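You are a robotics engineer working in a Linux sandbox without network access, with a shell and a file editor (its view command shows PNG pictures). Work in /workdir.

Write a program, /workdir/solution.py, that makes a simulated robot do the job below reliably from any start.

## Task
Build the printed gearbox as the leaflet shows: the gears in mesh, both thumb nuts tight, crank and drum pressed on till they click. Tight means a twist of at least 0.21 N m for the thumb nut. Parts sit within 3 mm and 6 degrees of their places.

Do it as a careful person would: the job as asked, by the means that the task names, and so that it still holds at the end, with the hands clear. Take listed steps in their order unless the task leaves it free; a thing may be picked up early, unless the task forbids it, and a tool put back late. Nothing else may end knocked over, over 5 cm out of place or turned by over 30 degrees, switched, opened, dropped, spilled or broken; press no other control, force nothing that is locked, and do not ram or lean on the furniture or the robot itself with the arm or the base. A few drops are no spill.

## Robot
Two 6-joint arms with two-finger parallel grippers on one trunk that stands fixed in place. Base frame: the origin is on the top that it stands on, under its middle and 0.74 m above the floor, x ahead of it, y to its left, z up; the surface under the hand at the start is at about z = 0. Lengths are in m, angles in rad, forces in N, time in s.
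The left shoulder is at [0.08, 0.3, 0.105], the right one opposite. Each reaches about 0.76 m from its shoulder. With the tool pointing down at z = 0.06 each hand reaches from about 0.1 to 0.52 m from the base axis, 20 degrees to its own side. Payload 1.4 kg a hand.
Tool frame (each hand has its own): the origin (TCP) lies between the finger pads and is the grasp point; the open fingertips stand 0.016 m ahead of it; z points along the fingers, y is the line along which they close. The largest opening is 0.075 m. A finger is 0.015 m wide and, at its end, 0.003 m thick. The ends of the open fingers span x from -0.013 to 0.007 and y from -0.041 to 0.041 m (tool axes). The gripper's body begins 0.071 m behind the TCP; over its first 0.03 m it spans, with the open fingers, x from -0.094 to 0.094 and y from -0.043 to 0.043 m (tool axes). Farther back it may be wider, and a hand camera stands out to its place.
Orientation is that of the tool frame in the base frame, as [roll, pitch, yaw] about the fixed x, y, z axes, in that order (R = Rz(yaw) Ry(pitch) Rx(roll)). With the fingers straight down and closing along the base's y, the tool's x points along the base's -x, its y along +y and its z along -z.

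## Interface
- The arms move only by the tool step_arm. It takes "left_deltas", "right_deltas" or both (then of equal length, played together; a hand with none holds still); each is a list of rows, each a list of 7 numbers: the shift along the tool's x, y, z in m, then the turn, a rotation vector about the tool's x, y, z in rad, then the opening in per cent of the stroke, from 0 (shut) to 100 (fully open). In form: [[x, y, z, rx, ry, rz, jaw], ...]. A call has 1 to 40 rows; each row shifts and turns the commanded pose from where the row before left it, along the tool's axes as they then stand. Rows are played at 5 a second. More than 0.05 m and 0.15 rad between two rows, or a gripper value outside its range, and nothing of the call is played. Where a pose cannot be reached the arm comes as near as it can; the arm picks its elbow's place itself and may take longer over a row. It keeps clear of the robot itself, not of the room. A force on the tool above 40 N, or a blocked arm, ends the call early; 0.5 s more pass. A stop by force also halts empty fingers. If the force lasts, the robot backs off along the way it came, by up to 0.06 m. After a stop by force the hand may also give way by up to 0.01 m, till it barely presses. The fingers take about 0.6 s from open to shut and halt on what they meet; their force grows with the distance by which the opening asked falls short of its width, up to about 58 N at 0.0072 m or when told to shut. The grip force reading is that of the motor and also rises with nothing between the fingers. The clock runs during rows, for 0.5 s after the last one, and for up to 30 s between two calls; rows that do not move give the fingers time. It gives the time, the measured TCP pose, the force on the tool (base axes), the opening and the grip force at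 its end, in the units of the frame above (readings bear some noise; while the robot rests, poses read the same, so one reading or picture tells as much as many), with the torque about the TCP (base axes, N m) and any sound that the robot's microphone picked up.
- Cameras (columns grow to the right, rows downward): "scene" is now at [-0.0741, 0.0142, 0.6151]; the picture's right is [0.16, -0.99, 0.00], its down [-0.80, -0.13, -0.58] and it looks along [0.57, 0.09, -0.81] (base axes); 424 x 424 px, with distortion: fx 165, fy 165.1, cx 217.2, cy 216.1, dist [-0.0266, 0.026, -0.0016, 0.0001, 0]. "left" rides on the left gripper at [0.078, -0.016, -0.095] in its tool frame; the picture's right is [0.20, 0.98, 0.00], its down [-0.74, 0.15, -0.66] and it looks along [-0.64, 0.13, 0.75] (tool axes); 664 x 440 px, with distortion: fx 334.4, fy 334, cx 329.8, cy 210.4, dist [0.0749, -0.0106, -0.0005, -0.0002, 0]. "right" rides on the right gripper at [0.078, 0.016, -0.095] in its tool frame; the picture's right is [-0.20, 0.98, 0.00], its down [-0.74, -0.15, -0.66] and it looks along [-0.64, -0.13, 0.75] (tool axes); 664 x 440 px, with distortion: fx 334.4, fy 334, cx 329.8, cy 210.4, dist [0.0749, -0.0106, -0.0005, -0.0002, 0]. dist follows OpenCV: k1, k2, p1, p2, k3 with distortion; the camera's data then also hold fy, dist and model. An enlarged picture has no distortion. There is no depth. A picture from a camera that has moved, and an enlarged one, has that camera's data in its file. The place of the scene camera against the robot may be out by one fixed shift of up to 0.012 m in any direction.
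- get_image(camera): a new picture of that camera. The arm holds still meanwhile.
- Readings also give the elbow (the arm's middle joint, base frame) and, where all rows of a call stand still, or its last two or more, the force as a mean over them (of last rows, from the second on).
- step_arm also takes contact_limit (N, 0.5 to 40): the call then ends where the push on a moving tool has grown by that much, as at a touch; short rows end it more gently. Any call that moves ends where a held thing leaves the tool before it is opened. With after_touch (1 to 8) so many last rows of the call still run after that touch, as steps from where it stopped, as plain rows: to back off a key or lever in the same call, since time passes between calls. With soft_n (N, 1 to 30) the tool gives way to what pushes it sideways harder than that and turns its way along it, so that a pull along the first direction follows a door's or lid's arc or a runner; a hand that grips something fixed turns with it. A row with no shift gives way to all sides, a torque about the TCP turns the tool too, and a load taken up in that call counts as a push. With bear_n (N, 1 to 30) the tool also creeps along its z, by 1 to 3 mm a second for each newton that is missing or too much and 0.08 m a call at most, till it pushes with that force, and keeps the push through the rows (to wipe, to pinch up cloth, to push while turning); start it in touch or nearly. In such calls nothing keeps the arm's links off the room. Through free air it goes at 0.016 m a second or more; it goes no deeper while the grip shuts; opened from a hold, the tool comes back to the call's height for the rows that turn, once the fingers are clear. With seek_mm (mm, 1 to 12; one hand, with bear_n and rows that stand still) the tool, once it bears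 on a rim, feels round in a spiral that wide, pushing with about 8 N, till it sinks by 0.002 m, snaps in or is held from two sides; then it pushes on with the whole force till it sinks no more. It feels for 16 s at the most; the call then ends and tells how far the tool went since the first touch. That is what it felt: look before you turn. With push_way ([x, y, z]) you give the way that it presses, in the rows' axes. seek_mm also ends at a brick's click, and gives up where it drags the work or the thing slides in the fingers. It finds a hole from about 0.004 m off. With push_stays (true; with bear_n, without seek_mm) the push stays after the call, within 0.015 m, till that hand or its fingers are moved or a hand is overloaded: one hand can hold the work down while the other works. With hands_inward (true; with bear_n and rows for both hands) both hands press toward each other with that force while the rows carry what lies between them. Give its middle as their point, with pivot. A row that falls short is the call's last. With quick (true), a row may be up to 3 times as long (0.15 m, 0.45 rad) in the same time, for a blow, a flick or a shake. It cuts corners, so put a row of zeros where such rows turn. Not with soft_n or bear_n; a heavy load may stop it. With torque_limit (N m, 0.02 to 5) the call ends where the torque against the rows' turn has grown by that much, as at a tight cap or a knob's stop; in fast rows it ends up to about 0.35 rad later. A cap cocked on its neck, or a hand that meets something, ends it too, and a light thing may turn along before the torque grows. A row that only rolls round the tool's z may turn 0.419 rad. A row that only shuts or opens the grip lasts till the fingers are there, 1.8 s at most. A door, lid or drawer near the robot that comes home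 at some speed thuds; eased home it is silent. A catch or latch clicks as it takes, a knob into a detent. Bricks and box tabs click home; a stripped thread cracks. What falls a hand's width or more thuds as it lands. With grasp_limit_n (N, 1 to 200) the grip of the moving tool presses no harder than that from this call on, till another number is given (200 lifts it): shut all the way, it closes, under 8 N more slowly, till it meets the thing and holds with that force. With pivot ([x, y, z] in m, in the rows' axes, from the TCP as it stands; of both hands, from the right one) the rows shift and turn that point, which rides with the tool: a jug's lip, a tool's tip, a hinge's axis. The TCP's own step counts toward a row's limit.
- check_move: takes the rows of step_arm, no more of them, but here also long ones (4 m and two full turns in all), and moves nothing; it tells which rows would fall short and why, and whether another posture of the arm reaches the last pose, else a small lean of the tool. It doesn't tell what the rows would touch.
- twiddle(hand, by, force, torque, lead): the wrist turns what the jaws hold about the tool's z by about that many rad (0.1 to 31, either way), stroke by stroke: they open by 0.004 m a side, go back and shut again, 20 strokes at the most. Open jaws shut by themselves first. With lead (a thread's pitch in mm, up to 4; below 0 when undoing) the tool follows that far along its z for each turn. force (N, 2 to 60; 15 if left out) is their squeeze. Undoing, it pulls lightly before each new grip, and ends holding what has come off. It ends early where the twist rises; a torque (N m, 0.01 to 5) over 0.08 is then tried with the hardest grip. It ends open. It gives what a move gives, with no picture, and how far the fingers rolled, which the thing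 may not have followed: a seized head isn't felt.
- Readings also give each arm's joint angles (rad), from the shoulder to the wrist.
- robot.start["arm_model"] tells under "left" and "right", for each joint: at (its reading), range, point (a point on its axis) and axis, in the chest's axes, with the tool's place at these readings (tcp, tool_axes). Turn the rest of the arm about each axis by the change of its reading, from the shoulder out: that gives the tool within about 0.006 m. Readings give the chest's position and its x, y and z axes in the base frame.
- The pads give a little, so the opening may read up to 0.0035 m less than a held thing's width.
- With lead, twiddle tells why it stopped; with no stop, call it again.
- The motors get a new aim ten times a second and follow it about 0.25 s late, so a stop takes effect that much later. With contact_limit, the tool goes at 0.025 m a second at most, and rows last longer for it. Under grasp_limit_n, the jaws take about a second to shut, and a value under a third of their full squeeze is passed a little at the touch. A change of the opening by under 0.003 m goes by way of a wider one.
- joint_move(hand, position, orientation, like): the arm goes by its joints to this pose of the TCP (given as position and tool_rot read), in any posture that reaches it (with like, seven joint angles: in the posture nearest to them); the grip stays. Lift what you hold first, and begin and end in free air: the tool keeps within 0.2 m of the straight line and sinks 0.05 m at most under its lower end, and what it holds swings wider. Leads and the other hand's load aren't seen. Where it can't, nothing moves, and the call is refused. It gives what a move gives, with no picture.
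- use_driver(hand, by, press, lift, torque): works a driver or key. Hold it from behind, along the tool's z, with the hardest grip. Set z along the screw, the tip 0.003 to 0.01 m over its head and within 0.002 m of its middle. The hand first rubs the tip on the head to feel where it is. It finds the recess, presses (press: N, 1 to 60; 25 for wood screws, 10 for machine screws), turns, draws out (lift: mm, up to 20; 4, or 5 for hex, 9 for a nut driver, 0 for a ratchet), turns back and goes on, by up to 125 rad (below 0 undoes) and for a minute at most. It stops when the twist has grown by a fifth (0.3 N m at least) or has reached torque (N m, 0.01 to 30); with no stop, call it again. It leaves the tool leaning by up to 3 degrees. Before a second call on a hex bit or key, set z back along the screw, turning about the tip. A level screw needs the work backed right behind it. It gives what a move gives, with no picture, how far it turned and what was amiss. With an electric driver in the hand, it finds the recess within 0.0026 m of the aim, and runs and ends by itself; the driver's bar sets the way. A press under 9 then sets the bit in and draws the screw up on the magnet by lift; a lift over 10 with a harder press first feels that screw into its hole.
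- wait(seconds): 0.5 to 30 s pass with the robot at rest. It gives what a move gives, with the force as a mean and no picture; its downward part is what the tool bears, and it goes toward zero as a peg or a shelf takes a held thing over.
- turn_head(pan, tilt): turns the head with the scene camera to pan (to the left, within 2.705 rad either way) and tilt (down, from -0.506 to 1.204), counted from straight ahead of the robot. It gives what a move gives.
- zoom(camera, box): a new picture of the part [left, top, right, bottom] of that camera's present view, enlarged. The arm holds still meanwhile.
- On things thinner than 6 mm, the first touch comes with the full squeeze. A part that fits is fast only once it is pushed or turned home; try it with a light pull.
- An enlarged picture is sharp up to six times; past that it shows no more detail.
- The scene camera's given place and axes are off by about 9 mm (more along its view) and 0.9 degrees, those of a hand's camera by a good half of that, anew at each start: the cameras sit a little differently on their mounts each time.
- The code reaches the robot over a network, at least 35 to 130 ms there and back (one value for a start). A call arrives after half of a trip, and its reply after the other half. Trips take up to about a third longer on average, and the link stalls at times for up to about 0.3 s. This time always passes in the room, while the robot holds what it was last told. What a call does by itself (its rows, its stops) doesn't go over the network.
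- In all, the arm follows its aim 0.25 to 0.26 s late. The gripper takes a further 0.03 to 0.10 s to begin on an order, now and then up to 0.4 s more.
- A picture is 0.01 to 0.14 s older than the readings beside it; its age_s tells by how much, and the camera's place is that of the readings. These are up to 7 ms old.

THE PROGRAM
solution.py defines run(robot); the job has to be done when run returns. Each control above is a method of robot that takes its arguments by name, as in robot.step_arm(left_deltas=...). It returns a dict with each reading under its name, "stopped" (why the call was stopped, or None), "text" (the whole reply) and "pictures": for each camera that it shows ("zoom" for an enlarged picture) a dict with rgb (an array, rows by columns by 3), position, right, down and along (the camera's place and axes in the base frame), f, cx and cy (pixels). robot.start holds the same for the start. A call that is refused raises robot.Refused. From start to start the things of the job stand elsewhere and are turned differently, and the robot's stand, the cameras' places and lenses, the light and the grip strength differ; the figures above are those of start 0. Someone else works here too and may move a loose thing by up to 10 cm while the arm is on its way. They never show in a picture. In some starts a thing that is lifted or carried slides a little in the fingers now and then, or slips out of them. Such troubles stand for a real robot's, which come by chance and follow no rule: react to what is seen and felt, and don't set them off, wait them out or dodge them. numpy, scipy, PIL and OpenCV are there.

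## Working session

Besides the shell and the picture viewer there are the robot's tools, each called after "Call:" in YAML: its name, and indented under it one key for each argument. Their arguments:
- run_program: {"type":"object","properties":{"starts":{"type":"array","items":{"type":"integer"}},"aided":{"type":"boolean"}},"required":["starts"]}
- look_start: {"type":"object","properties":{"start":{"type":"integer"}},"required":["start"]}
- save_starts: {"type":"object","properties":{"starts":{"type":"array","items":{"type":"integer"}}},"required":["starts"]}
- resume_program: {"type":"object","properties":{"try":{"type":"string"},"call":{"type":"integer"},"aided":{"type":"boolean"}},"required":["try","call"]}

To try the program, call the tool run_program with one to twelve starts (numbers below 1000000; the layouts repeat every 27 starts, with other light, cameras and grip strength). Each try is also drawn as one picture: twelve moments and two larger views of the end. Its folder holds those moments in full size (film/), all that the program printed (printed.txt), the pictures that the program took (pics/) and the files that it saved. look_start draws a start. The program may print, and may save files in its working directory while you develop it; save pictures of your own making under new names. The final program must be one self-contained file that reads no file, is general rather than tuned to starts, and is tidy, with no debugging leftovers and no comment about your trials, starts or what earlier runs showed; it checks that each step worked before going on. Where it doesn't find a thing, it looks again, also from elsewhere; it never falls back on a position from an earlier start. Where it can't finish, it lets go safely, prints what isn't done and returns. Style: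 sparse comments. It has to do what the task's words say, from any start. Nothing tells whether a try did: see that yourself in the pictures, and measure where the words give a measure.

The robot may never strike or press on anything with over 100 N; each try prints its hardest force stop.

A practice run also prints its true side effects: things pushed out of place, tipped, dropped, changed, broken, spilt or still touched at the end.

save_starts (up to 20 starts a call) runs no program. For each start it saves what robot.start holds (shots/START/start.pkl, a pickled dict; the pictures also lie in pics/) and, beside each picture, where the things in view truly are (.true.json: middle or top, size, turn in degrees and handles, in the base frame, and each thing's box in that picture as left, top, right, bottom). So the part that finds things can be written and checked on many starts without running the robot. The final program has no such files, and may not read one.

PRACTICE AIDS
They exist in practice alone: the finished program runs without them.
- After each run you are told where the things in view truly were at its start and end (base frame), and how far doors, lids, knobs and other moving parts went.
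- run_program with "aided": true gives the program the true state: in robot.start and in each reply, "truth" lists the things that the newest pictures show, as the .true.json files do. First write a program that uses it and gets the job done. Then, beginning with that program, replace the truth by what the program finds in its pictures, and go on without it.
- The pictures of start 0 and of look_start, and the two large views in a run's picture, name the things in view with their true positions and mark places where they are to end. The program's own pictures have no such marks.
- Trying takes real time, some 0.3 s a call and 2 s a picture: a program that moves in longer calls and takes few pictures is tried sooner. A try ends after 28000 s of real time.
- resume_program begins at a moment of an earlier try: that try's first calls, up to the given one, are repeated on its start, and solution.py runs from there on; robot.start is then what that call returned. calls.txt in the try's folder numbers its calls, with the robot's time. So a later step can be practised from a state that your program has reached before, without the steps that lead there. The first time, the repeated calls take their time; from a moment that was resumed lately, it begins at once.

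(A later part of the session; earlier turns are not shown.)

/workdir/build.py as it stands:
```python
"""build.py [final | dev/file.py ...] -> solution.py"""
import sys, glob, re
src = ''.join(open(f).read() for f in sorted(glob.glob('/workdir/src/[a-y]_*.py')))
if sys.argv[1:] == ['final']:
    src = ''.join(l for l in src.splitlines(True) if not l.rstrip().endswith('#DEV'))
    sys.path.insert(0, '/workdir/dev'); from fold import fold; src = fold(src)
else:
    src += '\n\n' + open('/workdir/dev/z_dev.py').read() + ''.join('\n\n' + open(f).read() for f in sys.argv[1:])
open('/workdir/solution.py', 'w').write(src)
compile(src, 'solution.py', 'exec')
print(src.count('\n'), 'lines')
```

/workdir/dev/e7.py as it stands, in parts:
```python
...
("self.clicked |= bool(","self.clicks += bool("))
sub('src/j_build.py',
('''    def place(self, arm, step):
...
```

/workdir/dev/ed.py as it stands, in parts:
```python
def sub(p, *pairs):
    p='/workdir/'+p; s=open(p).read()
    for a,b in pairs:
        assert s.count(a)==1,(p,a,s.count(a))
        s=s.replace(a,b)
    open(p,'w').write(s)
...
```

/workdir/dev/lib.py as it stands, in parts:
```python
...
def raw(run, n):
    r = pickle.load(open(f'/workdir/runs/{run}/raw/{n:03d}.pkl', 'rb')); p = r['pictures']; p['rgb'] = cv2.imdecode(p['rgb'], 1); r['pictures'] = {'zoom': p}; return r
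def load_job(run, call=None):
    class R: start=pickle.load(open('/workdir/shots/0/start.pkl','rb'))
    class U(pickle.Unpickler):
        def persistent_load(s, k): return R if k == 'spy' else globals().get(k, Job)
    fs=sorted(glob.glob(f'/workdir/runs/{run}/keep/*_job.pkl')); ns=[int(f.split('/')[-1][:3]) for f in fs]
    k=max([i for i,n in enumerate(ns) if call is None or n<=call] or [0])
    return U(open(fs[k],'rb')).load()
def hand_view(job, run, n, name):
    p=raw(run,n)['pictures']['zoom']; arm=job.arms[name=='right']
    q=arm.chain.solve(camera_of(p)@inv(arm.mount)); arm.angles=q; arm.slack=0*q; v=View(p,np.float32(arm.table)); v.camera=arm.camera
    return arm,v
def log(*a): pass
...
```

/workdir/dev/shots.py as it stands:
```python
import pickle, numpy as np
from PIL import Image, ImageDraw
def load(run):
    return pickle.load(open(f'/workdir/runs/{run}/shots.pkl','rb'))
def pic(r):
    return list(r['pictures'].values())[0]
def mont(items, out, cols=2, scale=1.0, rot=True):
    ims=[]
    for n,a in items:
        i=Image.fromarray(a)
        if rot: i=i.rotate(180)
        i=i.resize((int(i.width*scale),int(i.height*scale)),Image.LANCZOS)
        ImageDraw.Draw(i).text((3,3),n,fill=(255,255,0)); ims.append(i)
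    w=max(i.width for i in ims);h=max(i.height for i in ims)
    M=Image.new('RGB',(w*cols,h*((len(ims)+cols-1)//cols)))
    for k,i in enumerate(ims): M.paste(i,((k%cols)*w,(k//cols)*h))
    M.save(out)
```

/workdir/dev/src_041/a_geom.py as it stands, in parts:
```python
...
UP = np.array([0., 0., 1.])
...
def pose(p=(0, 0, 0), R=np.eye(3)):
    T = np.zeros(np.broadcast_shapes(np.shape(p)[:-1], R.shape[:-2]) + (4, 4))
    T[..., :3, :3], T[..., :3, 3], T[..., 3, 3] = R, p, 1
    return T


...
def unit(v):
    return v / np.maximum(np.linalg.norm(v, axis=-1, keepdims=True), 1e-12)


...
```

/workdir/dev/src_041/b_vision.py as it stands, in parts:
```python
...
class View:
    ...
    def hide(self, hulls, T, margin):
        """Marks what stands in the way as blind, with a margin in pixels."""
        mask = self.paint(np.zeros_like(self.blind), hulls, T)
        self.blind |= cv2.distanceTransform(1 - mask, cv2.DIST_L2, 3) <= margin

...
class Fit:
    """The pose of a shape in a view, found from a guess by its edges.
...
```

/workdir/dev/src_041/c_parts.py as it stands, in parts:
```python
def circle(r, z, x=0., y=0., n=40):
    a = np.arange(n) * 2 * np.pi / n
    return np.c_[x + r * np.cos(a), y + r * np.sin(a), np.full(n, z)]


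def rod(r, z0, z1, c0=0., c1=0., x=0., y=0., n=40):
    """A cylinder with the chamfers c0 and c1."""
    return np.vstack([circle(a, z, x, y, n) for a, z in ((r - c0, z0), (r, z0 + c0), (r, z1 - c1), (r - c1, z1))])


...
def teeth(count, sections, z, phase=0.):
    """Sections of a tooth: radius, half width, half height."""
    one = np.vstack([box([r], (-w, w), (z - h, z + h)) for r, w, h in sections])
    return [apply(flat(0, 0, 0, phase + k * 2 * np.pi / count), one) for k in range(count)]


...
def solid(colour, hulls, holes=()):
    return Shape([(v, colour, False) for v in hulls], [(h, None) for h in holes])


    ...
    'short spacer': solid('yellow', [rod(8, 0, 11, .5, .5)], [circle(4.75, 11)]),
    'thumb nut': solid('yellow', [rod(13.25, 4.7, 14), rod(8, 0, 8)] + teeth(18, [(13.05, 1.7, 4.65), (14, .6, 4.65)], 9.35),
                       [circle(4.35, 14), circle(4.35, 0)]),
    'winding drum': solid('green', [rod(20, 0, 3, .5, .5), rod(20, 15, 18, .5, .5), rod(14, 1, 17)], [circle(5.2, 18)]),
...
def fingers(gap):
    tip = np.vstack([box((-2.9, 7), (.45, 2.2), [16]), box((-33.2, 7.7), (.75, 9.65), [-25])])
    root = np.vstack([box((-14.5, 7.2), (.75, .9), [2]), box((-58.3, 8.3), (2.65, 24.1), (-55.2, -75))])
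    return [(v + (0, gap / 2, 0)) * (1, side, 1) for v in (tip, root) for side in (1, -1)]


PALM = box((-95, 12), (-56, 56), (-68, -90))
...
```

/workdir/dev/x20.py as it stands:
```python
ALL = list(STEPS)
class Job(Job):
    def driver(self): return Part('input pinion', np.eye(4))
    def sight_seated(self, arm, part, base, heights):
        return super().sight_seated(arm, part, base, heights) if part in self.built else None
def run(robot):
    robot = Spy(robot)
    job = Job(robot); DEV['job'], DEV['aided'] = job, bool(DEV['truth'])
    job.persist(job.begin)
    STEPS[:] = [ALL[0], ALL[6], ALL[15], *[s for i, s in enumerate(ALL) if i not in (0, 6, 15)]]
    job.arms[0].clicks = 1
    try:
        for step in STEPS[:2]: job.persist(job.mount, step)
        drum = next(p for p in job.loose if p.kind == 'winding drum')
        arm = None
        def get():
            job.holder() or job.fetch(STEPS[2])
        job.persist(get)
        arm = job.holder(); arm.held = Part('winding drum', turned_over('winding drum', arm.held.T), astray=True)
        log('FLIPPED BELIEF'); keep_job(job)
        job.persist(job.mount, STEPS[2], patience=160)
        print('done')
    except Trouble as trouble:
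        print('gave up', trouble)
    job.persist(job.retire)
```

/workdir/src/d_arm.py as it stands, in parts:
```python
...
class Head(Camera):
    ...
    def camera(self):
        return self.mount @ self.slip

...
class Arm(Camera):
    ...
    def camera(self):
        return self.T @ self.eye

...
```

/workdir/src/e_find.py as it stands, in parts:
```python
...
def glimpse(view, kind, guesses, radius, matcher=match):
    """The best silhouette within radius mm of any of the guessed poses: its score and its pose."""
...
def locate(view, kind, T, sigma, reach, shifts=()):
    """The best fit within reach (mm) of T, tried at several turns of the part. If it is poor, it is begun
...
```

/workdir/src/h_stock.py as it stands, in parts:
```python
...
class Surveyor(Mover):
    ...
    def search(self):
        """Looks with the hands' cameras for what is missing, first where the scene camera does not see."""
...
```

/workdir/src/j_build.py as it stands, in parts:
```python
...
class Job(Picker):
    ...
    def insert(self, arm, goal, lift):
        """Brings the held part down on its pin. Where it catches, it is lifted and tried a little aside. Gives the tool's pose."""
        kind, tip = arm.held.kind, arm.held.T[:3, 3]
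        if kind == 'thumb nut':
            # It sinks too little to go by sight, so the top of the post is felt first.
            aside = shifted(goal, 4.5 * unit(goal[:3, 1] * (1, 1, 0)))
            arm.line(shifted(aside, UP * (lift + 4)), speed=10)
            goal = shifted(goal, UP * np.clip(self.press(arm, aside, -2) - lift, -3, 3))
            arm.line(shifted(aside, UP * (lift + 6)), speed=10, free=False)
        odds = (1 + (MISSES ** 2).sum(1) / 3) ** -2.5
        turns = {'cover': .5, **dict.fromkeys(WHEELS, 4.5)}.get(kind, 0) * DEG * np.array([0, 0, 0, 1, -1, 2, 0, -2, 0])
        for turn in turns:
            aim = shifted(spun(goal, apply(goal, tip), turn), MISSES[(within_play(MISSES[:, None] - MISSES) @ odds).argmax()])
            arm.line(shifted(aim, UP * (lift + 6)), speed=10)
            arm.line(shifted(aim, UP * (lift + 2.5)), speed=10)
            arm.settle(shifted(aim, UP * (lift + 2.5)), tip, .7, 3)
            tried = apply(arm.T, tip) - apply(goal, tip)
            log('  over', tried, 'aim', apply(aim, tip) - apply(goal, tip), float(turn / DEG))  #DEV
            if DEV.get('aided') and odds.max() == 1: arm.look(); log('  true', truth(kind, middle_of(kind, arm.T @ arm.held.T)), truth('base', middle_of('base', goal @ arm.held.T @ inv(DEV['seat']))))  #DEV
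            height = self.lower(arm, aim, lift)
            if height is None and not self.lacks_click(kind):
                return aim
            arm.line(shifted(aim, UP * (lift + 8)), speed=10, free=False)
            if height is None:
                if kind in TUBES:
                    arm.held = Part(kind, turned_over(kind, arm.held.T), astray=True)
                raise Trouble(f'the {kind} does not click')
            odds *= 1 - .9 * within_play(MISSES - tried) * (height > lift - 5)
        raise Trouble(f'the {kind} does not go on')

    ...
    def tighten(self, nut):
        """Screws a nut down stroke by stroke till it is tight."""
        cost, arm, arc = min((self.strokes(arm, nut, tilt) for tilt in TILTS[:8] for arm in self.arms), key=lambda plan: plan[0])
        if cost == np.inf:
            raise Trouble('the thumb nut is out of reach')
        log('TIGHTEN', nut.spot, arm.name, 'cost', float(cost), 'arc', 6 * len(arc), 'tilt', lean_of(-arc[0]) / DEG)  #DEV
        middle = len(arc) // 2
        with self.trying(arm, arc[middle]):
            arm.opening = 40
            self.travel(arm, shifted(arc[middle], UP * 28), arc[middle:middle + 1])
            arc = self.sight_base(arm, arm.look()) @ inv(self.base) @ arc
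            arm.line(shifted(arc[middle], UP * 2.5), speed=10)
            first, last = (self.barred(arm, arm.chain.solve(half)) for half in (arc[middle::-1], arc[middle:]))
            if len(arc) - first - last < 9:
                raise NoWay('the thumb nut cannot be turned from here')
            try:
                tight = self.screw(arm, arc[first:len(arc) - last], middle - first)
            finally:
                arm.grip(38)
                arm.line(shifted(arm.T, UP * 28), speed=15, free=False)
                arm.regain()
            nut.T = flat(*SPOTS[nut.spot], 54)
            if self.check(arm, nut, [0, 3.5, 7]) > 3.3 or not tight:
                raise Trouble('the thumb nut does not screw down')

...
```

```bash
cd /workdir/dev; cat > t49.py <<'E'
import sys; sys.path.insert(0,'/workdir/dev')
from lib import *
import re
from multiprocessing import Pool
num=lambda s:np.array([float(x) for x in s.split()])
def model(root=13.25,tip=14.,w=.6,z0=4.7,c=0.,hole=4.35,ct=0.,w0=1.7):
    h=(14-z0)/2
    return solid('yellow',[rod(root,z0,14,c,c),rod(8,0,8)]+teeth(18,[(root-.2-c,w0,h-c*0),(root-.2,w0,h-c),(tip,w,h-c-ct)],14-h),[circle(hole,14),circle(hole,0)])
D=[]
for f in sorted(glob.glob('/workdir/runs/040_*/log.txt')):
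    run=f.split('/')[-2]; got=set()
    for l in open(f):
        m=re.search(r'STEP thumb nut threaded \d (\w+)',l)
        if m: side=m[1]
        m=re.search(r'\[(\d+) .*  (held|sight) thumb nut .*truth \[(.*?)\] err \[(.*?)\]',l)
        if m and m[2] not in got:
            got.add(m[2]); n=int(m[1]); job=load_job(run,n); arm,v=hand_view(job,run,n,side)
            v.hide(fingers(26.4 if m[2]=='held' else 46)+[PALM],arm.T,v.f/115*.8)
            T=pose(num(m[3])+num(m[4])-UP*7); _,T=glimpse(v,'thumb nut',[T],10)
            fit=locate(v,'thumb nut',T,(2,2,10,3,3,3),3)
            if fit.share>.6: D.append((m[2],v,fit.T))
print(len(D),[t['size'] for t in raw(run,n)['truth'] if 'thumb' in t['name']])
def ev(p):
    S=model(**p); out={'held':[],'sight':[]}
    for k,v,T in D:
        f=Fit(v,S,T,(2,2,5,4,4,4),7); ray=unit(T[:3,3]-v.camera[:3,3])
        out[k].append((f.count/len(f.X),np.minimum(np.abs(f.miss),2).mean(),(f.T-T)[:3,3]@ray,f.share))
    return p,{k:np.round(np.mean(o,0),3).tolist() for k,o in out.items()}
if __name__=='__main__':
    for r in Pool(2).imap(ev,eval(sys.argv[1])): print(*r,flush=True)
E
python3 t49.py "[{}, dict(c=.3), dict(c=.6), dict(ct=.3), dict(ct=.6), dict(root=13.), dict(tip=13.8), dict(root=13.,tip=13.75), dict(z0=4.9), dict(z0=4.5), dict(hole=4.2), dict(hole=4.5), dict(w=.9), dict(w=.3)]"
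```

```text
20 [[0.028, 0.028, 0.014], [0.028, 0.028, 0.014]]
{} {'held': [0.603, 0.624, 0.004, 0.784], 'sight': [0.675, 0.556, 0.034, 0.841]}
{'c': 0.3} {'held': [0.675, 0.484, -1.006, 0.9], 'sight': [0.739, 0.478, -0.997, 0.932]}
{'c': 0.6} {'held': [0.642, 0.632, -2.011, 0.861], 'sight': [0.709, 0.593, -1.981, 0.898]}
{'ct': 0.3} {'held': [0.56, 0.684, -0.661, 0.685], 'sight': [0.686, 0.577, -0.586, 0.828]}
{'ct': 0.6} {'held': [0.471, 0.812, -0.983, 0.51], 'sight': [0.67, 0.671, -0.921, 0.797]}
{'root': 13.0} {'held': [0.571, 0.699, -0.755, 0.809], 'sight': [0.638, 0.673, -0.765, 0.841]}
{'tip': 13.8} {'held': [0.541, 0.738, -0.816, 0.658], 'sight': [0.667, 0.667, -1.32, 0.793]}
{'root': 13.0, 'tip': 13.75} {'held': [0.578, 0.671, -1.654, 0.76], 'sight': [0.672, 0.596, -2.473, 0.843]}
{'z0': 4.9} {'held': [0.609, 0.564, -0.48, 0.789], 'sight': [0.676, 0.536, -0.376, 0.841]}
{'z0': 4.5} {'held': [0.582, 0.696, 0.494, 0.771], 'sight': [0.672, 0.597, 0.39, 0.841]}
{'hole': 4.2} {'held': [0.55, 0.721, -0.35, 0.791], 'sight': [0.67, 0.616, -0.128, 0.842]}
{'hole': 4.5} {'held': [0.583, 0.668, -0.197, 0.792], 'sight': [0.671, 0.619, -0.146, 0.845]}
{'w': 0.9} {'held': [0.589, 0.682, 0.462, 0.776], 'sight': [0.669, 0.604, 0.514, 0.846]}
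{'w': 0.3} {'held': [0.57, 0.705, -0.337, 0.722], 'sight': [0.674, 0.615, -0.618, 0.824]}
```

```bash
cd /workdir/dev; python3 t49.py "[dict(c=.4), dict(c=.3,z0=4.8), dict(c=.3,z0=4.9), dict(c=.3,z0=4.6), dict(c=.3,root=13.1), dict(c=.3,root=13.4), dict(c=.3,tip=13.9), dict(c=.3,hole=4.3),dict(c=.3,hole=4.42), dict(c=.3,w=.45), dict(c=.3,w=.75), dict(c=.3,w0=1.5), dict(c=.3,w0=1.9),dict(c=.4,z0=4.6,root=13.1),dict(c=.35,ct=.1)]"
```

```text
20 [[0.028, 0.028, 0.014], [0.028, 0.028, 0.014]]
{'c': 0.4} {'held': [0.675, 0.517, -1.356, 0.901], 'sight': [0.731, 0.519, -1.34, 0.921]}
{'c': 0.3, 'z0': 4.8} {'held': [0.677, 0.493, -1.241, 0.9], 'sight': [0.739, 0.484, -1.154, 0.922]}
{'c': 0.3, 'z0': 4.9} {'held': [0.682, 0.52, -1.386, 0.902], 'sight': [0.736, 0.509, -1.289, 0.921]}
{'c': 0.3, 'z0': 4.6} {'held': [0.68, 0.488, -0.82, 0.913], 'sight': [0.737, 0.477, -0.854, 0.932]}
{'c': 0.3, 'root': 13.1} {'held': [0.658, 0.56, -1.539, 0.877], 'sight': [0.731, 0.557, -1.564, 0.917]}
{'c': 0.3, 'root': 13.4} {'held': [0.645, 0.592, -0.603, 0.832], 'sight': [0.744, 0.513, -0.569, 0.94]}
{'c': 0.3, 'tip': 13.9} {'held': [0.678, 0.556, -1.499, 0.906], 'sight': [0.747, 0.493, -1.732, 0.933]}
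{'c': 0.3, 'hole': 4.3} {'held': [0.679, 0.501, -1.025, 0.913], 'sight': [0.741, 0.464, -0.996, 0.93]}
{'c': 0.3, 'hole': 4.42} {'held': [0.662, 0.553, -1.122, 0.896], 'sight': [0.739, 0.512, -1.117, 0.925]}
{'c': 0.3, 'w': 0.45} {'held': [0.669, 0.544, -1.297, 0.894], 'sight': [0.736, 0.506, -1.35, 0.922]}
{'c': 0.3, 'w': 0.75} {'held': [0.675, 0.508, -0.731, 0.909], 'sight': [0.737, 0.486, -0.7, 0.933]}
{'c': 0.3, 'w0': 1.5} {'held': [0.639, 0.696, -1.14, 0.875], 'sight': [0.721, 0.601, -1.101, 0.896]}
{'c': 0.3, 'w0': 1.9} {'held': [0.644, 0.629, -0.651, 0.925], 'sight': [0.726, 0.512, -0.695, 0.938]}
{'c': 0.4, 'z0': 4.6, 'root': 13.1} {'held': [0.652, 0.578, -1.676, 0.884], 'sight': [0.721, 0.554, -1.836, 0.907]}
{'c': 0.35, 'ct': 0.1} {'held': [0.664, 0.569, -1.372, 0.867], 'sight': [0.731, 0.529, -1.383, 0.906]}
```

```bash
cd /workdir/dev; cat > e9.py <<'E'
from ed import *
sub('src/c_parts.py',("""[rod(13.25, 4.7, 14), rod(8, 0, 8)] + teeth(18, [(13.05, 1.7, 4.65), (14, .6, 4.65)], 9.35),
                       [circle(4.35, 14), circle(4.35, 0)]),""","""[rod(13.25, 4.7, 14, .35, .35), rod(8, 0, 8)] + teeth(18, [(12.7, 1.7, 4.65), (13.05, 1.7, 4.3), (14, .6, 4.3)], 9.35),
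                       [circle(4.3, 14), circle(4.3, 0)]),"""))
sub('src/j_build.py',("np.array([0, 0, 0, 1, -1, 2, 0, -2, 0])","np.array([0, 0, 0, 1, -1, 2, 0, -2, 0, 1, -1, 0, 0])"),("[0, 3.5, 7]) > 3.3","[0, 3.5, 7]) > 4.2"))
E
PYTHONPATH=. python3 e9.py; cd ..; grep -h "seated thumb nut" runs/04[01]_*/log.txt | grep -o "off \[.*\] yawsd" | tr -d '[]' | awk '{z=$7; n++; s+=z; q+=z*z; if(z>m)m=z} END{print n, s/n, sqrt(q/n-(s/n)^2), m}'
grep -h -B12 "missed the cover" runs/041_start104/log.txt | sed 's/array//g' | cut -c1-170; grep -h -B7 -A3 "TROUBLE Stopped('out of reach" runs/041_start109/log.txt | sed 's/array//g' | cut -c1-230
```

```text
88 -0.142045 0.636168 1.7
[311 464s]   lower 23.50 height 25.70 [ 0.2 -0.3 25.1] F [-0.5 -0.9  1.2]
[312 466s]   lower 11.50 height 11.86 [ 0.2 -0.6 11.8] F [-1.9  0.5  1. ]
[313 468s]   lower -2.50 height 1.52 [-0.6 -0.8  0.5] F [ 1.3  0.3 10.6]
[316 472s]   base right sigma [0.5 0.5 0.5 1.9 1.9 1.5] share 0.81 support 0.51 n 168 miss [ 0.1  0.2 -0.1  1.1  1.2 -0.5]
[317 472s]   seated pillar share 0.58 n 67 off [ 0.2 -0.   0.5 -0.2  0.3  1.3] yawsd 3.81 no truth
[317 472s] STEP cover posts left cost 0.95 tilt 8.00 (56, 1.5, 0) (422.0 11.9 0.0 yaw 92.8 lean 0.0)  
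[318 472s]   travel right stops 2 lack 0.00
[320 479s]   travel left stops 2 lack 0.00
[322 484s]   sight cover score 0.80 share 0.99 moved [-1.2  3.5 -0.5] (420.8 15.3 -0.5 yaw 92.7 lean 0.3) no truth
[324 486s]   sight cover score 0.81 share 0.98 moved [-0.9 -0.3 -0. ] (419.9 15.0 -0.5 yaw 92.6 lean 0.4) no truth
[326 489s]   grasp miss [-0.8 -0.  -2.1]
[327 491s]   gap 0.10 of 56
[329 493s] TROUBLE Trouble('the fingers missed the cover') 
[348 540s]   seated cover share 0.70 n 111 off [-0.1  0.2  0.1  0.2 -0.1  0.2] yawsd 0.08 no truth
[348 540s] STEP thumb nut threaded 1 left cost 1.16 tilt 16.00 (28, 4.5, 0.0) (87.8 -145.9 0.0 yaw -7.4 lean 0.0)  
[349 540s]   travel left stops 3 lack 0.00
[351 546s]   sight thumb nut score 0.94 share 0.81 moved [ 2.6 -3.8  6.3] (90.4 -149.6 6.3 yaw -6.4 lean 1.3) no truth
[353 548s]   sight thumb nut score 0.95 share 0.81 moved [-2.   1.4  0.1] (88.4 -147.6 5.8 yaw -6.6 lean 0.6) no truth
[355 550s]   sight thumb nut score 0.95 share 0.81 moved [-0.1 -0.6  0.9] (88.3 -147.6 6.0 yaw -6.8 lean 0.7) no truth
[356 552s]    < step_arm {} None left hand out of reach, approached as far as the arm can: row 3 (row 3: the arm would meet the robot's body; short by 0.004 m and 0.0 rad)
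[356 552s] TROUBLE Stopped('out of reach') 
[356 552s] STEP thumb nut threaded 1 left cost 1.17 tilt 0.00 (28, 4.5, 0.0) (88.3 -147.1 5.4 yaw -6.8 lean 0.0)  
[358 553s]   check 26 left hand would fall short: row 26 (row 26: the arm would meet the robot's body; short by 0.031 m and 0.0 rad; no clear posture reaches the last pose from here)
[358 553s] TROUBLE NoWay('there is no free way') 
```

```bash
cd /workdir; sed -i 's/^    job.persist(job.retire)$/    with suppress(Trouble): job.persist(job.retire)/' dev/x20.py; python3 build.py dev/x20.py
```

```text
2303 lines
```

Call:
run_program:
  starts: [0,7,2,5,13,19]
  aided: true

```text
start 0: the program ran to its end; ended at 1040 s after 487 calls; force stops 0; side effects: none; picture: runs/043_start0/film.png
truly, at the start (base frame, m): gearbox base middle [0.308, 0.067, 0.033], turned -85.0 degrees; pillar middle [0.174, -0.022, 0.017], turned 95.0 degrees; pillar middle [0.492, -0.255, 0.017], turned 125.0 degrees; pillar middle [0.276, -0.111, 0.017], turned -2.0 degrees; pillar middle [0.343, -0.207, 0.017], turned 146.0 degrees; short spacer middle [0.208, -0.254, 0.006], turned 43.0 degrees; long spacer middle [0.387, -0.148, 0.011], turned 50.0 degrees; double gear middle [0.205, 0.237, 0.011], turned -8.0 degrees; double gear middle [0.098, 0.067, 0.011], turned 64.0 degrees; output gear middle [0.227, 0.329, 0.017], turned -158.0 degrees; gearbox cover middle [0.43, 0.08, 0.004], turned 81.0 degrees; thumb nut middle [0.568, -0.228, 0.007], turned 61.0 degrees; thumb nut middle [0.523, -0.107, 0.007], turned -130.0 degrees; crank middle [0.281, 0.263, 0.015], turned 4.0 degrees; winding drum middle [0.414, 0.249, 0.009], turned 68.0 degrees; burnt hot end middle [0.435, -0.365, 0.007],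 turned -90.0 degrees
truly, at the end (base frame, m): gearbox base middle [0.308, 0.067, 0.033], turned -85.0 degrees; pillar middle [0.174, -0.022, 0.017], turned 95.0 degrees; pillar middle [0.492, -0.255, 0.017], turned 125.0 degrees; pillar middle [0.276, -0.111, 0.017], turned -2.0 degrees; pillar middle [0.343, -0.207, 0.017], turned 146.0 degrees; short spacer middle [0.208, -0.254, 0.006], turned 43.0 degrees; double gear middle [0.205, 0.237, 0.011], turned -8.0 degrees; double gear middle [0.098, 0.067, 0.011], turned 64.0 degrees; input pinion middle [0.148, 0.334, 0.028], turned 12.0 degrees; output gear middle [0.313, 0.01, 0.051], turned -103.0 degrees; gearbox cover middle [0.43, 0.08, 0.004], turned 81.0 degrees; thumb nut middle [0.568, -0.228, 0.007], turned 61.0 degrees; thumb nut middle [0.523, -0.107, 0.007], turned -130.0 degrees; crank middle [0.281, 0.263, 0.015], turned 4.0 degrees; winding drum middle [0.313, 0.01, 0.067], turned -106.0 degrees; new hot end middle [0.305, -0.33, 0.007], turned -90.0 degrees
Setback: the winding drum does not click.
Setback: out of reach.
The winding drum has clicked.
done

start 7: the program ran to its end; ended at 991 s after 537 calls; force stops 0; side effects: none; picture: runs/043_start7/film.png
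truly, at the start (base frame, m): gearbox base middle [0.334, 0.058, 0.033], turned -88.0 degrees; pillar middle [0.164, -0.028, 0.017], turned 106.0 degrees; pillar middle [0.191, -0.132, 0.017], turned 108.0 degrees; pillar middle [0.387, -0.307, 0.017], turned -79.0 degrees; pillar middle [0.422, -0.288, 0.017], turned 174.0 degrees; short spacer middle [0.446, -0.241, 0.006], turned 68.0 degrees; short spacer middle [0.505, -0.15, 0.006], turned -2.0 degrees; long spacer middle [0.443, -0.104, 0.011], turned -162.0 degrees; double gear middle [0.215, 0.123, 0.011], turned -81.0 degrees; double gear middle [0.281, 0.256, 0.011], turned 166.0 degrees; input pinion middle [0.201, 0.048, 0.028], turned 120.0 degrees; output gear middle [0.427, 0.251, 0.017], turned -172.0 degrees; gearbox cover middle [0.456, 0.061, 0.004], turned -94.0 degrees; thumb nut middle [0.234, -0.161, 0.007], turned 0.0 degrees; thumb nut middle [0.376, -0.135, 0.007], turned -57.0 degrees; crank middle [0.357, 0.249, 0.015], turned -119.0 degrees
truly, at the end (base frame, m): gearbox base middle [0.334, 0.058, 0.033], turned -88.0 degrees; pillar middle [0.164, -0.028, 0.017], turned 106.0 degrees; pillar middle [0.222, -0.032, 0.017], turned 4.0 degrees; pillar middle [0.387, -0.307, 0.017], turned -79.0 degrees; pillar middle [0.422, -0.288, 0.017], turned 174.0 degrees; double gear middle [0.215, 0.123, 0.011], turned -81.0 degrees; double gear middle [0.281, 0.256, 0.011], turned 166.0 degrees; input pinion middle [0.201, 0.048, 0.028], turned 120.0 degrees; output gear middle [0.336, 0.001, 0.051], turned -124.0 degrees; gearbox cover middle [0.456, 0.061, 0.004], turned -94.0 degrees; thumb nut middle [0.234, -0.161, 0.007], turned 0.0 degrees; thumb nut middle [0.376, -0.135, 0.007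], turned -57.0 degrees; crank middle [0.357, 0.249, 0.015], turned -119.0 degrees; winding drum middle [0.336, 0.001, 0.067], turned 11.0 degrees; new hot end middle [0.305, -0.33, 0.007], turned -90.0 degrees; print head stand middle [0.315, -0.475, 0.026], turned -90.0 degrees
Setback: the winding drum slipped out of the fingers.
Setback: the winding drum is not where it was.
Setback: the winding drum does not click.
Setback: the winding drum slipped out of the fingers.
Setback: the winding drum is not where it was.
Setback: the winding drum slipped out of the fingers.
The winding drum has clicked.
done

start 2: the program ran to its end; ended at 657 s after 337 calls; force stops 0; side effects: none; picture: runs/043_start2/film.png
truly, at the start (base frame, m): gearbox base middle [0.333, 0.077, 0.033], turned -84.0 degrees; pillar middle [0.275, -0.078, 0.017], turned -20.0 degrees; pillar middle [0.399, -0.097, 0.017], turned -90.0 degrees; pillar middle [0.397, -0.182, 0.017], turned 123.0 degrees; pillar middle [0.467, -0.264, 0.017], turned -180.0 degrees; short spacer middle [0.202, -0.248, 0.006], turned 162.0 degrees; short spacer middle [0.079, -0.067, 0.006], turned -113.0 degrees; long spacer middle [0.34, -0.253, 0.011], turned -157.0 degrees; double gear middle [0.225, 0.373, 0.011], turned -79.0 degrees; double gear middle [0.443, 0.387, 0.011], turned 58.0 degrees; input pinion middle [0.492, 0.199, 0.028], turned -80.0 degrees; output gear middle [0.194, 0.102, 0.017], turned 0.0 degrees; gearbox cover middle [0.469, 0.0, 0.004], turned -87.0 degrees; thumb nut middle [0.237, -0.159, 0.007], turned 132.0 degrees; thumb nut middle [0.328, -0.151, 0.007], turned -124.0 degrees; crank middle [0.384, 0.257, 0.015], turned 121.0 degrees
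truly, at the end (base frame, m): gearbox base middle [0.333, 0.077, 0.033], turned -84.0 degrees; pillar middle [0.275, -0.078, 0.017], turned -20.0 degrees; pillar middle [0.399, -0.097, 0.017], turned -90.0 degrees; pillar middle [0.397, -0.182, 0.017], turned 123.0 degrees; pillar middle [0.467, -0.264, 0.017], turned -180.0 degrees; short spacer middle [0.202, -0.248, 0.006], turned 162.0 degrees; short spacer middle [0.079, -0.067, 0.006], turned -113.0 degrees; double gear middle [0.225, 0.373, 0.011], turned -79.0 degrees; double gear middle [0.443, 0.387, 0.011], turned 58.0 degrees; input pinion middle [0.492, 0.199, 0.028], turned -80.0 degrees; output gear middle [0.339, 0.02, 0.051], turned 78.0 degrees; gearbox cover middle [0.469, 0.0, 0.004], turned -87.0 degrees; thumb nut middle [0.237, -0.159, 0.007], turned 132.0 degrees; thumb nut middle [0.328, -0.151, 0.007], turned -124.0 degrees; crank middle [0.384, 0.257, 0.015], turned 121.0 degrees; winding drum middle [0.339, 0.02, 0.067], turned 180.0 degrees
Setback: the winding drum does not click.
The winding drum has clicked.
done

start 5: the program ran to its end; ended at 564 s after 303 calls; force stops 0; side effects: none; picture: runs/043_start5/film.png
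truly, at the start (base frame, m): gearbox base middle [0.286, 0.081, 0.033], turned -88.0 degrees; pillar middle [0.479, -0.109, 0.017], turned -140.0 degrees; pillar middle [0.251, -0.148, 0.017], turned 178.0 degrees; pillar middle [0.434, -0.12, 0.017], turned 170.0 degrees; pillar middle [0.12, -0.046, 0.017], turned 57.0 degrees; short spacer middle [0.399, -0.204, 0.006], turned -74.0 degrees; double gear middle [0.382, 0.448, 0.011], turned -175.0 degrees; double gear middle [0.122, 0.081, 0.011], turned 145.0 degrees; output gear middle [0.366, 0.346, 0.017], turned 25.0 degrees; gearbox cover middle [0.409, 0.12, 0.004], turned -77.0 degrees; thumb nut middle [0.502, -0.067, 0.007], turned 86.0 degrees; thumb nut middle [0.082, -0.113, 0.007], turned 166.0 degrees; winding drum middle [0.445, 0.327, 0.009], turned 35.0 degrees; burnt hot end middle [0.385, -0.315, 0.007], turned -90.0 degrees; cooling fan middle [0.395, -0.4, 0.005], turned -90.0 degrees; new hot end middle [0.255, -0.28, 0.007], turned -90.0 degrees
truly, at the end (base frame, m): gearbox base middle [0.286, 0.081, 0.033], turned -88.0 degrees; pillar middle [0.479, -0.109, 0.017], turned -140.0 degrees; pillar middle [0.251, -0.148, 0.017], turned 178.0 degrees; pillar middle [0.434, -0.12, 0.017], turned 170.0 degrees; pillar middle [0.12, -0.046, 0.017], turned 57.0 degrees; double gear middle [0.382, 0.448, 0.011], turned -175.0 degrees; double gear middle [0.122, 0.081, 0.011], turned 145.0 degrees; input pinion middle [0.178, 0.354, 0.028], turned -179.0 degrees; output gear middle [0.288, 0.024, 0.051], turned 39.0 degrees; gearbox cover middle [0.409, 0.12, 0.004], turned -77.0 degrees; thumb nut middle [0.502, -0.067, 0.007], turned 86.0 degrees; thumb nut middle [0.082, -0.113,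 0.007], turned 166.0 degrees; crank middle [0.226, 0.418, 0.015], turned -132.0 degrees; winding drum middle [0.288, 0.024, 0.067], turned 42.0 degrees; new hot end middle [0.255, -0.28, 0.007], turned -90.0 degrees; print head stand middle [0.265, -0.425, 0.026], turned -90.0 degrees
Setback: the winding drum slipped out of the fingers.
The winding drum has clicked.
done

start 13: the program ran to its end; ended at 646 s after 347 calls; force stops 0; side effects: none; picture: runs/043_start13/film.png
truly, at the start (base frame, m): gearbox base middle [0.201, 0.166, 0.033], turned -90.0 degrees; pillar middle [0.343, 0.033, 0.017], turned -118.0 degrees; pillar middle [0.281, -0.039, 0.017], turned -115.0 degrees; pillar middle [0.108, 0.111, 0.017], turned 6.0 degrees; pillar middle [0.37, 0.125, 0.017], turned -7.0 degrees; short spacer middle [0.092, -0.024, 0.006], turned -173.0 degrees; short spacer middle [0.185, -0.071, 0.006], turned 167.0 degrees; long spacer middle [0.397, 0.088, 0.011], turned -67.0 degrees; input pinion middle [-0.021, 0.303, 0.028], turned 4.0 degrees; output gear middle [0.001, 0.16, 0.017], turned -135.0 degrees; gearbox cover middle [0.309, 0.187, 0.004], turned -94.0 degrees; thumb nut middle [0.315, -0.092, 0.007], turned 57.0 degrees; thumb nut middle [0.455, 0.008, 0.007], turned -10.0 degrees; crank middle [0.385, 0.434, 0.015], turned 82.0 degrees; winding drum middle [0.343, 0.366, 0.009], turned 24.0 degrees; gearbox leaflet middle [0.529, 0.288, 0.133], turned -91.0 degrees
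truly, at the end (base frame, m): gearbox base middle [0.201, 0.166, 0.033], turned -90.0 degrees; pillar middle [0.343, 0.033, 0.017], turned -118.0 degrees; pillar middle [0.281, -0.039, 0.017], turned -115.0 degrees; pillar middle [0.108, 0.111, 0.017], turned 6.0 degrees; pillar middle [0.37, 0.125, 0.017], turned -7.0 degrees; short spacer middle [0.092, -0.024, 0.006], turned -173.0 degrees; short spacer middle [0.185, -0.071, 0.006], turned 167.0 degrees; double gear middle [0.165, 0.403, 0.011], turned -112.0 degrees; double gear middle [0.265, 0.476, 0.011], turned 50.0 degrees; input pinion middle [-0.021, 0.303, 0.028], turned 4.0 degrees; output gear middle [0.202, 0.109, 0.051], turned 36.0 degrees; gearbox cover middle [0.309, 0.187, 0.004], turned -94.0 degrees; thumb nut middle [0.315, -0.092, 0.007], turned 57.0 degrees; thumb nut middle [0.455, 0.008, 0.007], turned -10.0 degrees; crank middle [0.385, 0.434, 0.015], turned 82.0 degrees; winding drum middle [0.202, 0.109, 0.067], turned -87.0 degrees
Setback: the winding drum does not click.
The winding drum has clicked.
done

start 19: the program ran to its end; ended at 768 s after 377 calls; force stops 0; side effects: none; picture: runs/043_start19/film.png
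truly, at the start (base frame, m): gearbox base middle [0.327, 0.226, 0.033], turned -94.0 degrees; pillar middle [0.105, 0.021, 0.017], turned 159.0 degrees; pillar middle [0.484, 0.057, 0.017], turned -116.0 degrees; pillar middle [0.229, 0.103, 0.017], turned 93.0 degrees; pillar middle [0.263, -0.062, 0.017], turned -24.0 degrees; short spacer middle [0.481, 0.008, 0.006], turned -95.0 degrees; short spacer middle [0.063, 0.081, 0.006], turned -35.0 degrees; long spacer middle [0.504, 0.15, 0.011], turned -99.0 degrees; double gear middle [0.113, 0.489, 0.011], turned -177.0 degrees; double gear middle [0.195, 0.227, 0.011], turned 144.0 degrees; input pinion middle [0.4, 0.392, 0.028], turned 67.0 degrees; output gear middle [0.305, 0.435, 0.017], turned -32.0 degrees; gearbox cover middle [0.447, 0.216, 0.004], turned -90.0 degrees; thumb nut middle [0.537, 0.042, 0.007], turned -160.0 degrees; thumb nut middle [0.317, -0.003, 0.007], turned -132.0 degrees; crank middle [0.471, 0.597, 0.015], turned 35.0 degrees
truly, at the end (base frame, m): gearbox base middle [0.327, 0.226, 0.033], turned -94.0 degrees; pillar middle [0.105, 0.021, 0.017], turned 159.0 degrees; pillar middle [0.484, 0.057, 0.017], turned -116.0 degrees; pillar middle [0.229, 0.103, 0.017], turned 93.0 degrees; pillar middle [0.263, -0.062, 0.017], turned -24.0 degrees; short spacer middle [0.481, 0.008, 0.006], turned -95.0 degrees; short spacer middle [0.063, 0.081, 0.006], turned -35.0 degrees; long spacer middle [0.323, 0.169, 0.023], turned -99.0 degrees; double gear middle [0.113, 0.489, 0.011], turned -177.0 degrees; double gear middle [0.195, 0.227, 0.011], turned 144.0 degrees; input pinion middle [0.46, 0.361, 0.028], turned 66.0 degrees; output gear middle [0.323, 0.169, 0.051],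 turned -75.0 degrees; gearbox cover middle [0.447, 0.216, 0.004], turned -90.0 degrees; thumb nut middle [0.537, 0.042, 0.007], turned -160.0 degrees; thumb nut middle [0.317, -0.003, 0.007], turned -132.0 degrees; crank middle [0.471, 0.597, 0.015], turned 35.0 degrees
Setback: the winding drum does not click.
The winding drum has clicked.
done
```

```bash
cd /workdir; ls; ls dev | head -80; wc -l src/*.py
```

```text
build.py
dev
montage.py
pics
runs
shots
solution.py
src
start0
colstat.py
dr.sh
e1.py
e2.py
e3.py
e4.py
e5.py
e6.py
e7.py
e8.py
e9.py
ed.py
final_039.py
fold.py
grid.py
kin.py
lg.sh
lib.py
lint.py
m_arm.pkl
m_arm.py
m_arm2.py
m_base.pkl
m_base.py
m_base2.py
m_bundle.py
m_finger.py
m_k.py
m_parts.py
ov.sh
pmodels.py
rw.py
shots.py
sn.py
src_034
src_038
src_039
src_041
st_ins.py
st_ins2.py
st_nut.py
st_nut2.py
st_snap.py
t1.py
t10.py
t11.py
t12.py
t13.py
t14.py
t15.py
t16.py
t17.py
t18.py
t19.py
t2.py
t20.py
t21.py
t22.py
t23.py
t24.py
t25.py
t3.py
t30.py
t31.py
t32.py
t33.py
t34.py
t35.py
t36.py
t37.py
t38.py
t39.py
t4.py
t40.py
t41.py
t42.py
t43.py
t44.py
t45.py
t46.py
   155 src/a_geom.py
   331 src/b_vision.py
    86 src/c_parts.py
   312 src/d_arm.py
   203 src/e_find.py
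   109 src/f_room.py
   233 src/g_motion.py
   306 src/h_stock.py
   207 src/i_job.py
   265 src/j_build.py
  2207 total
```

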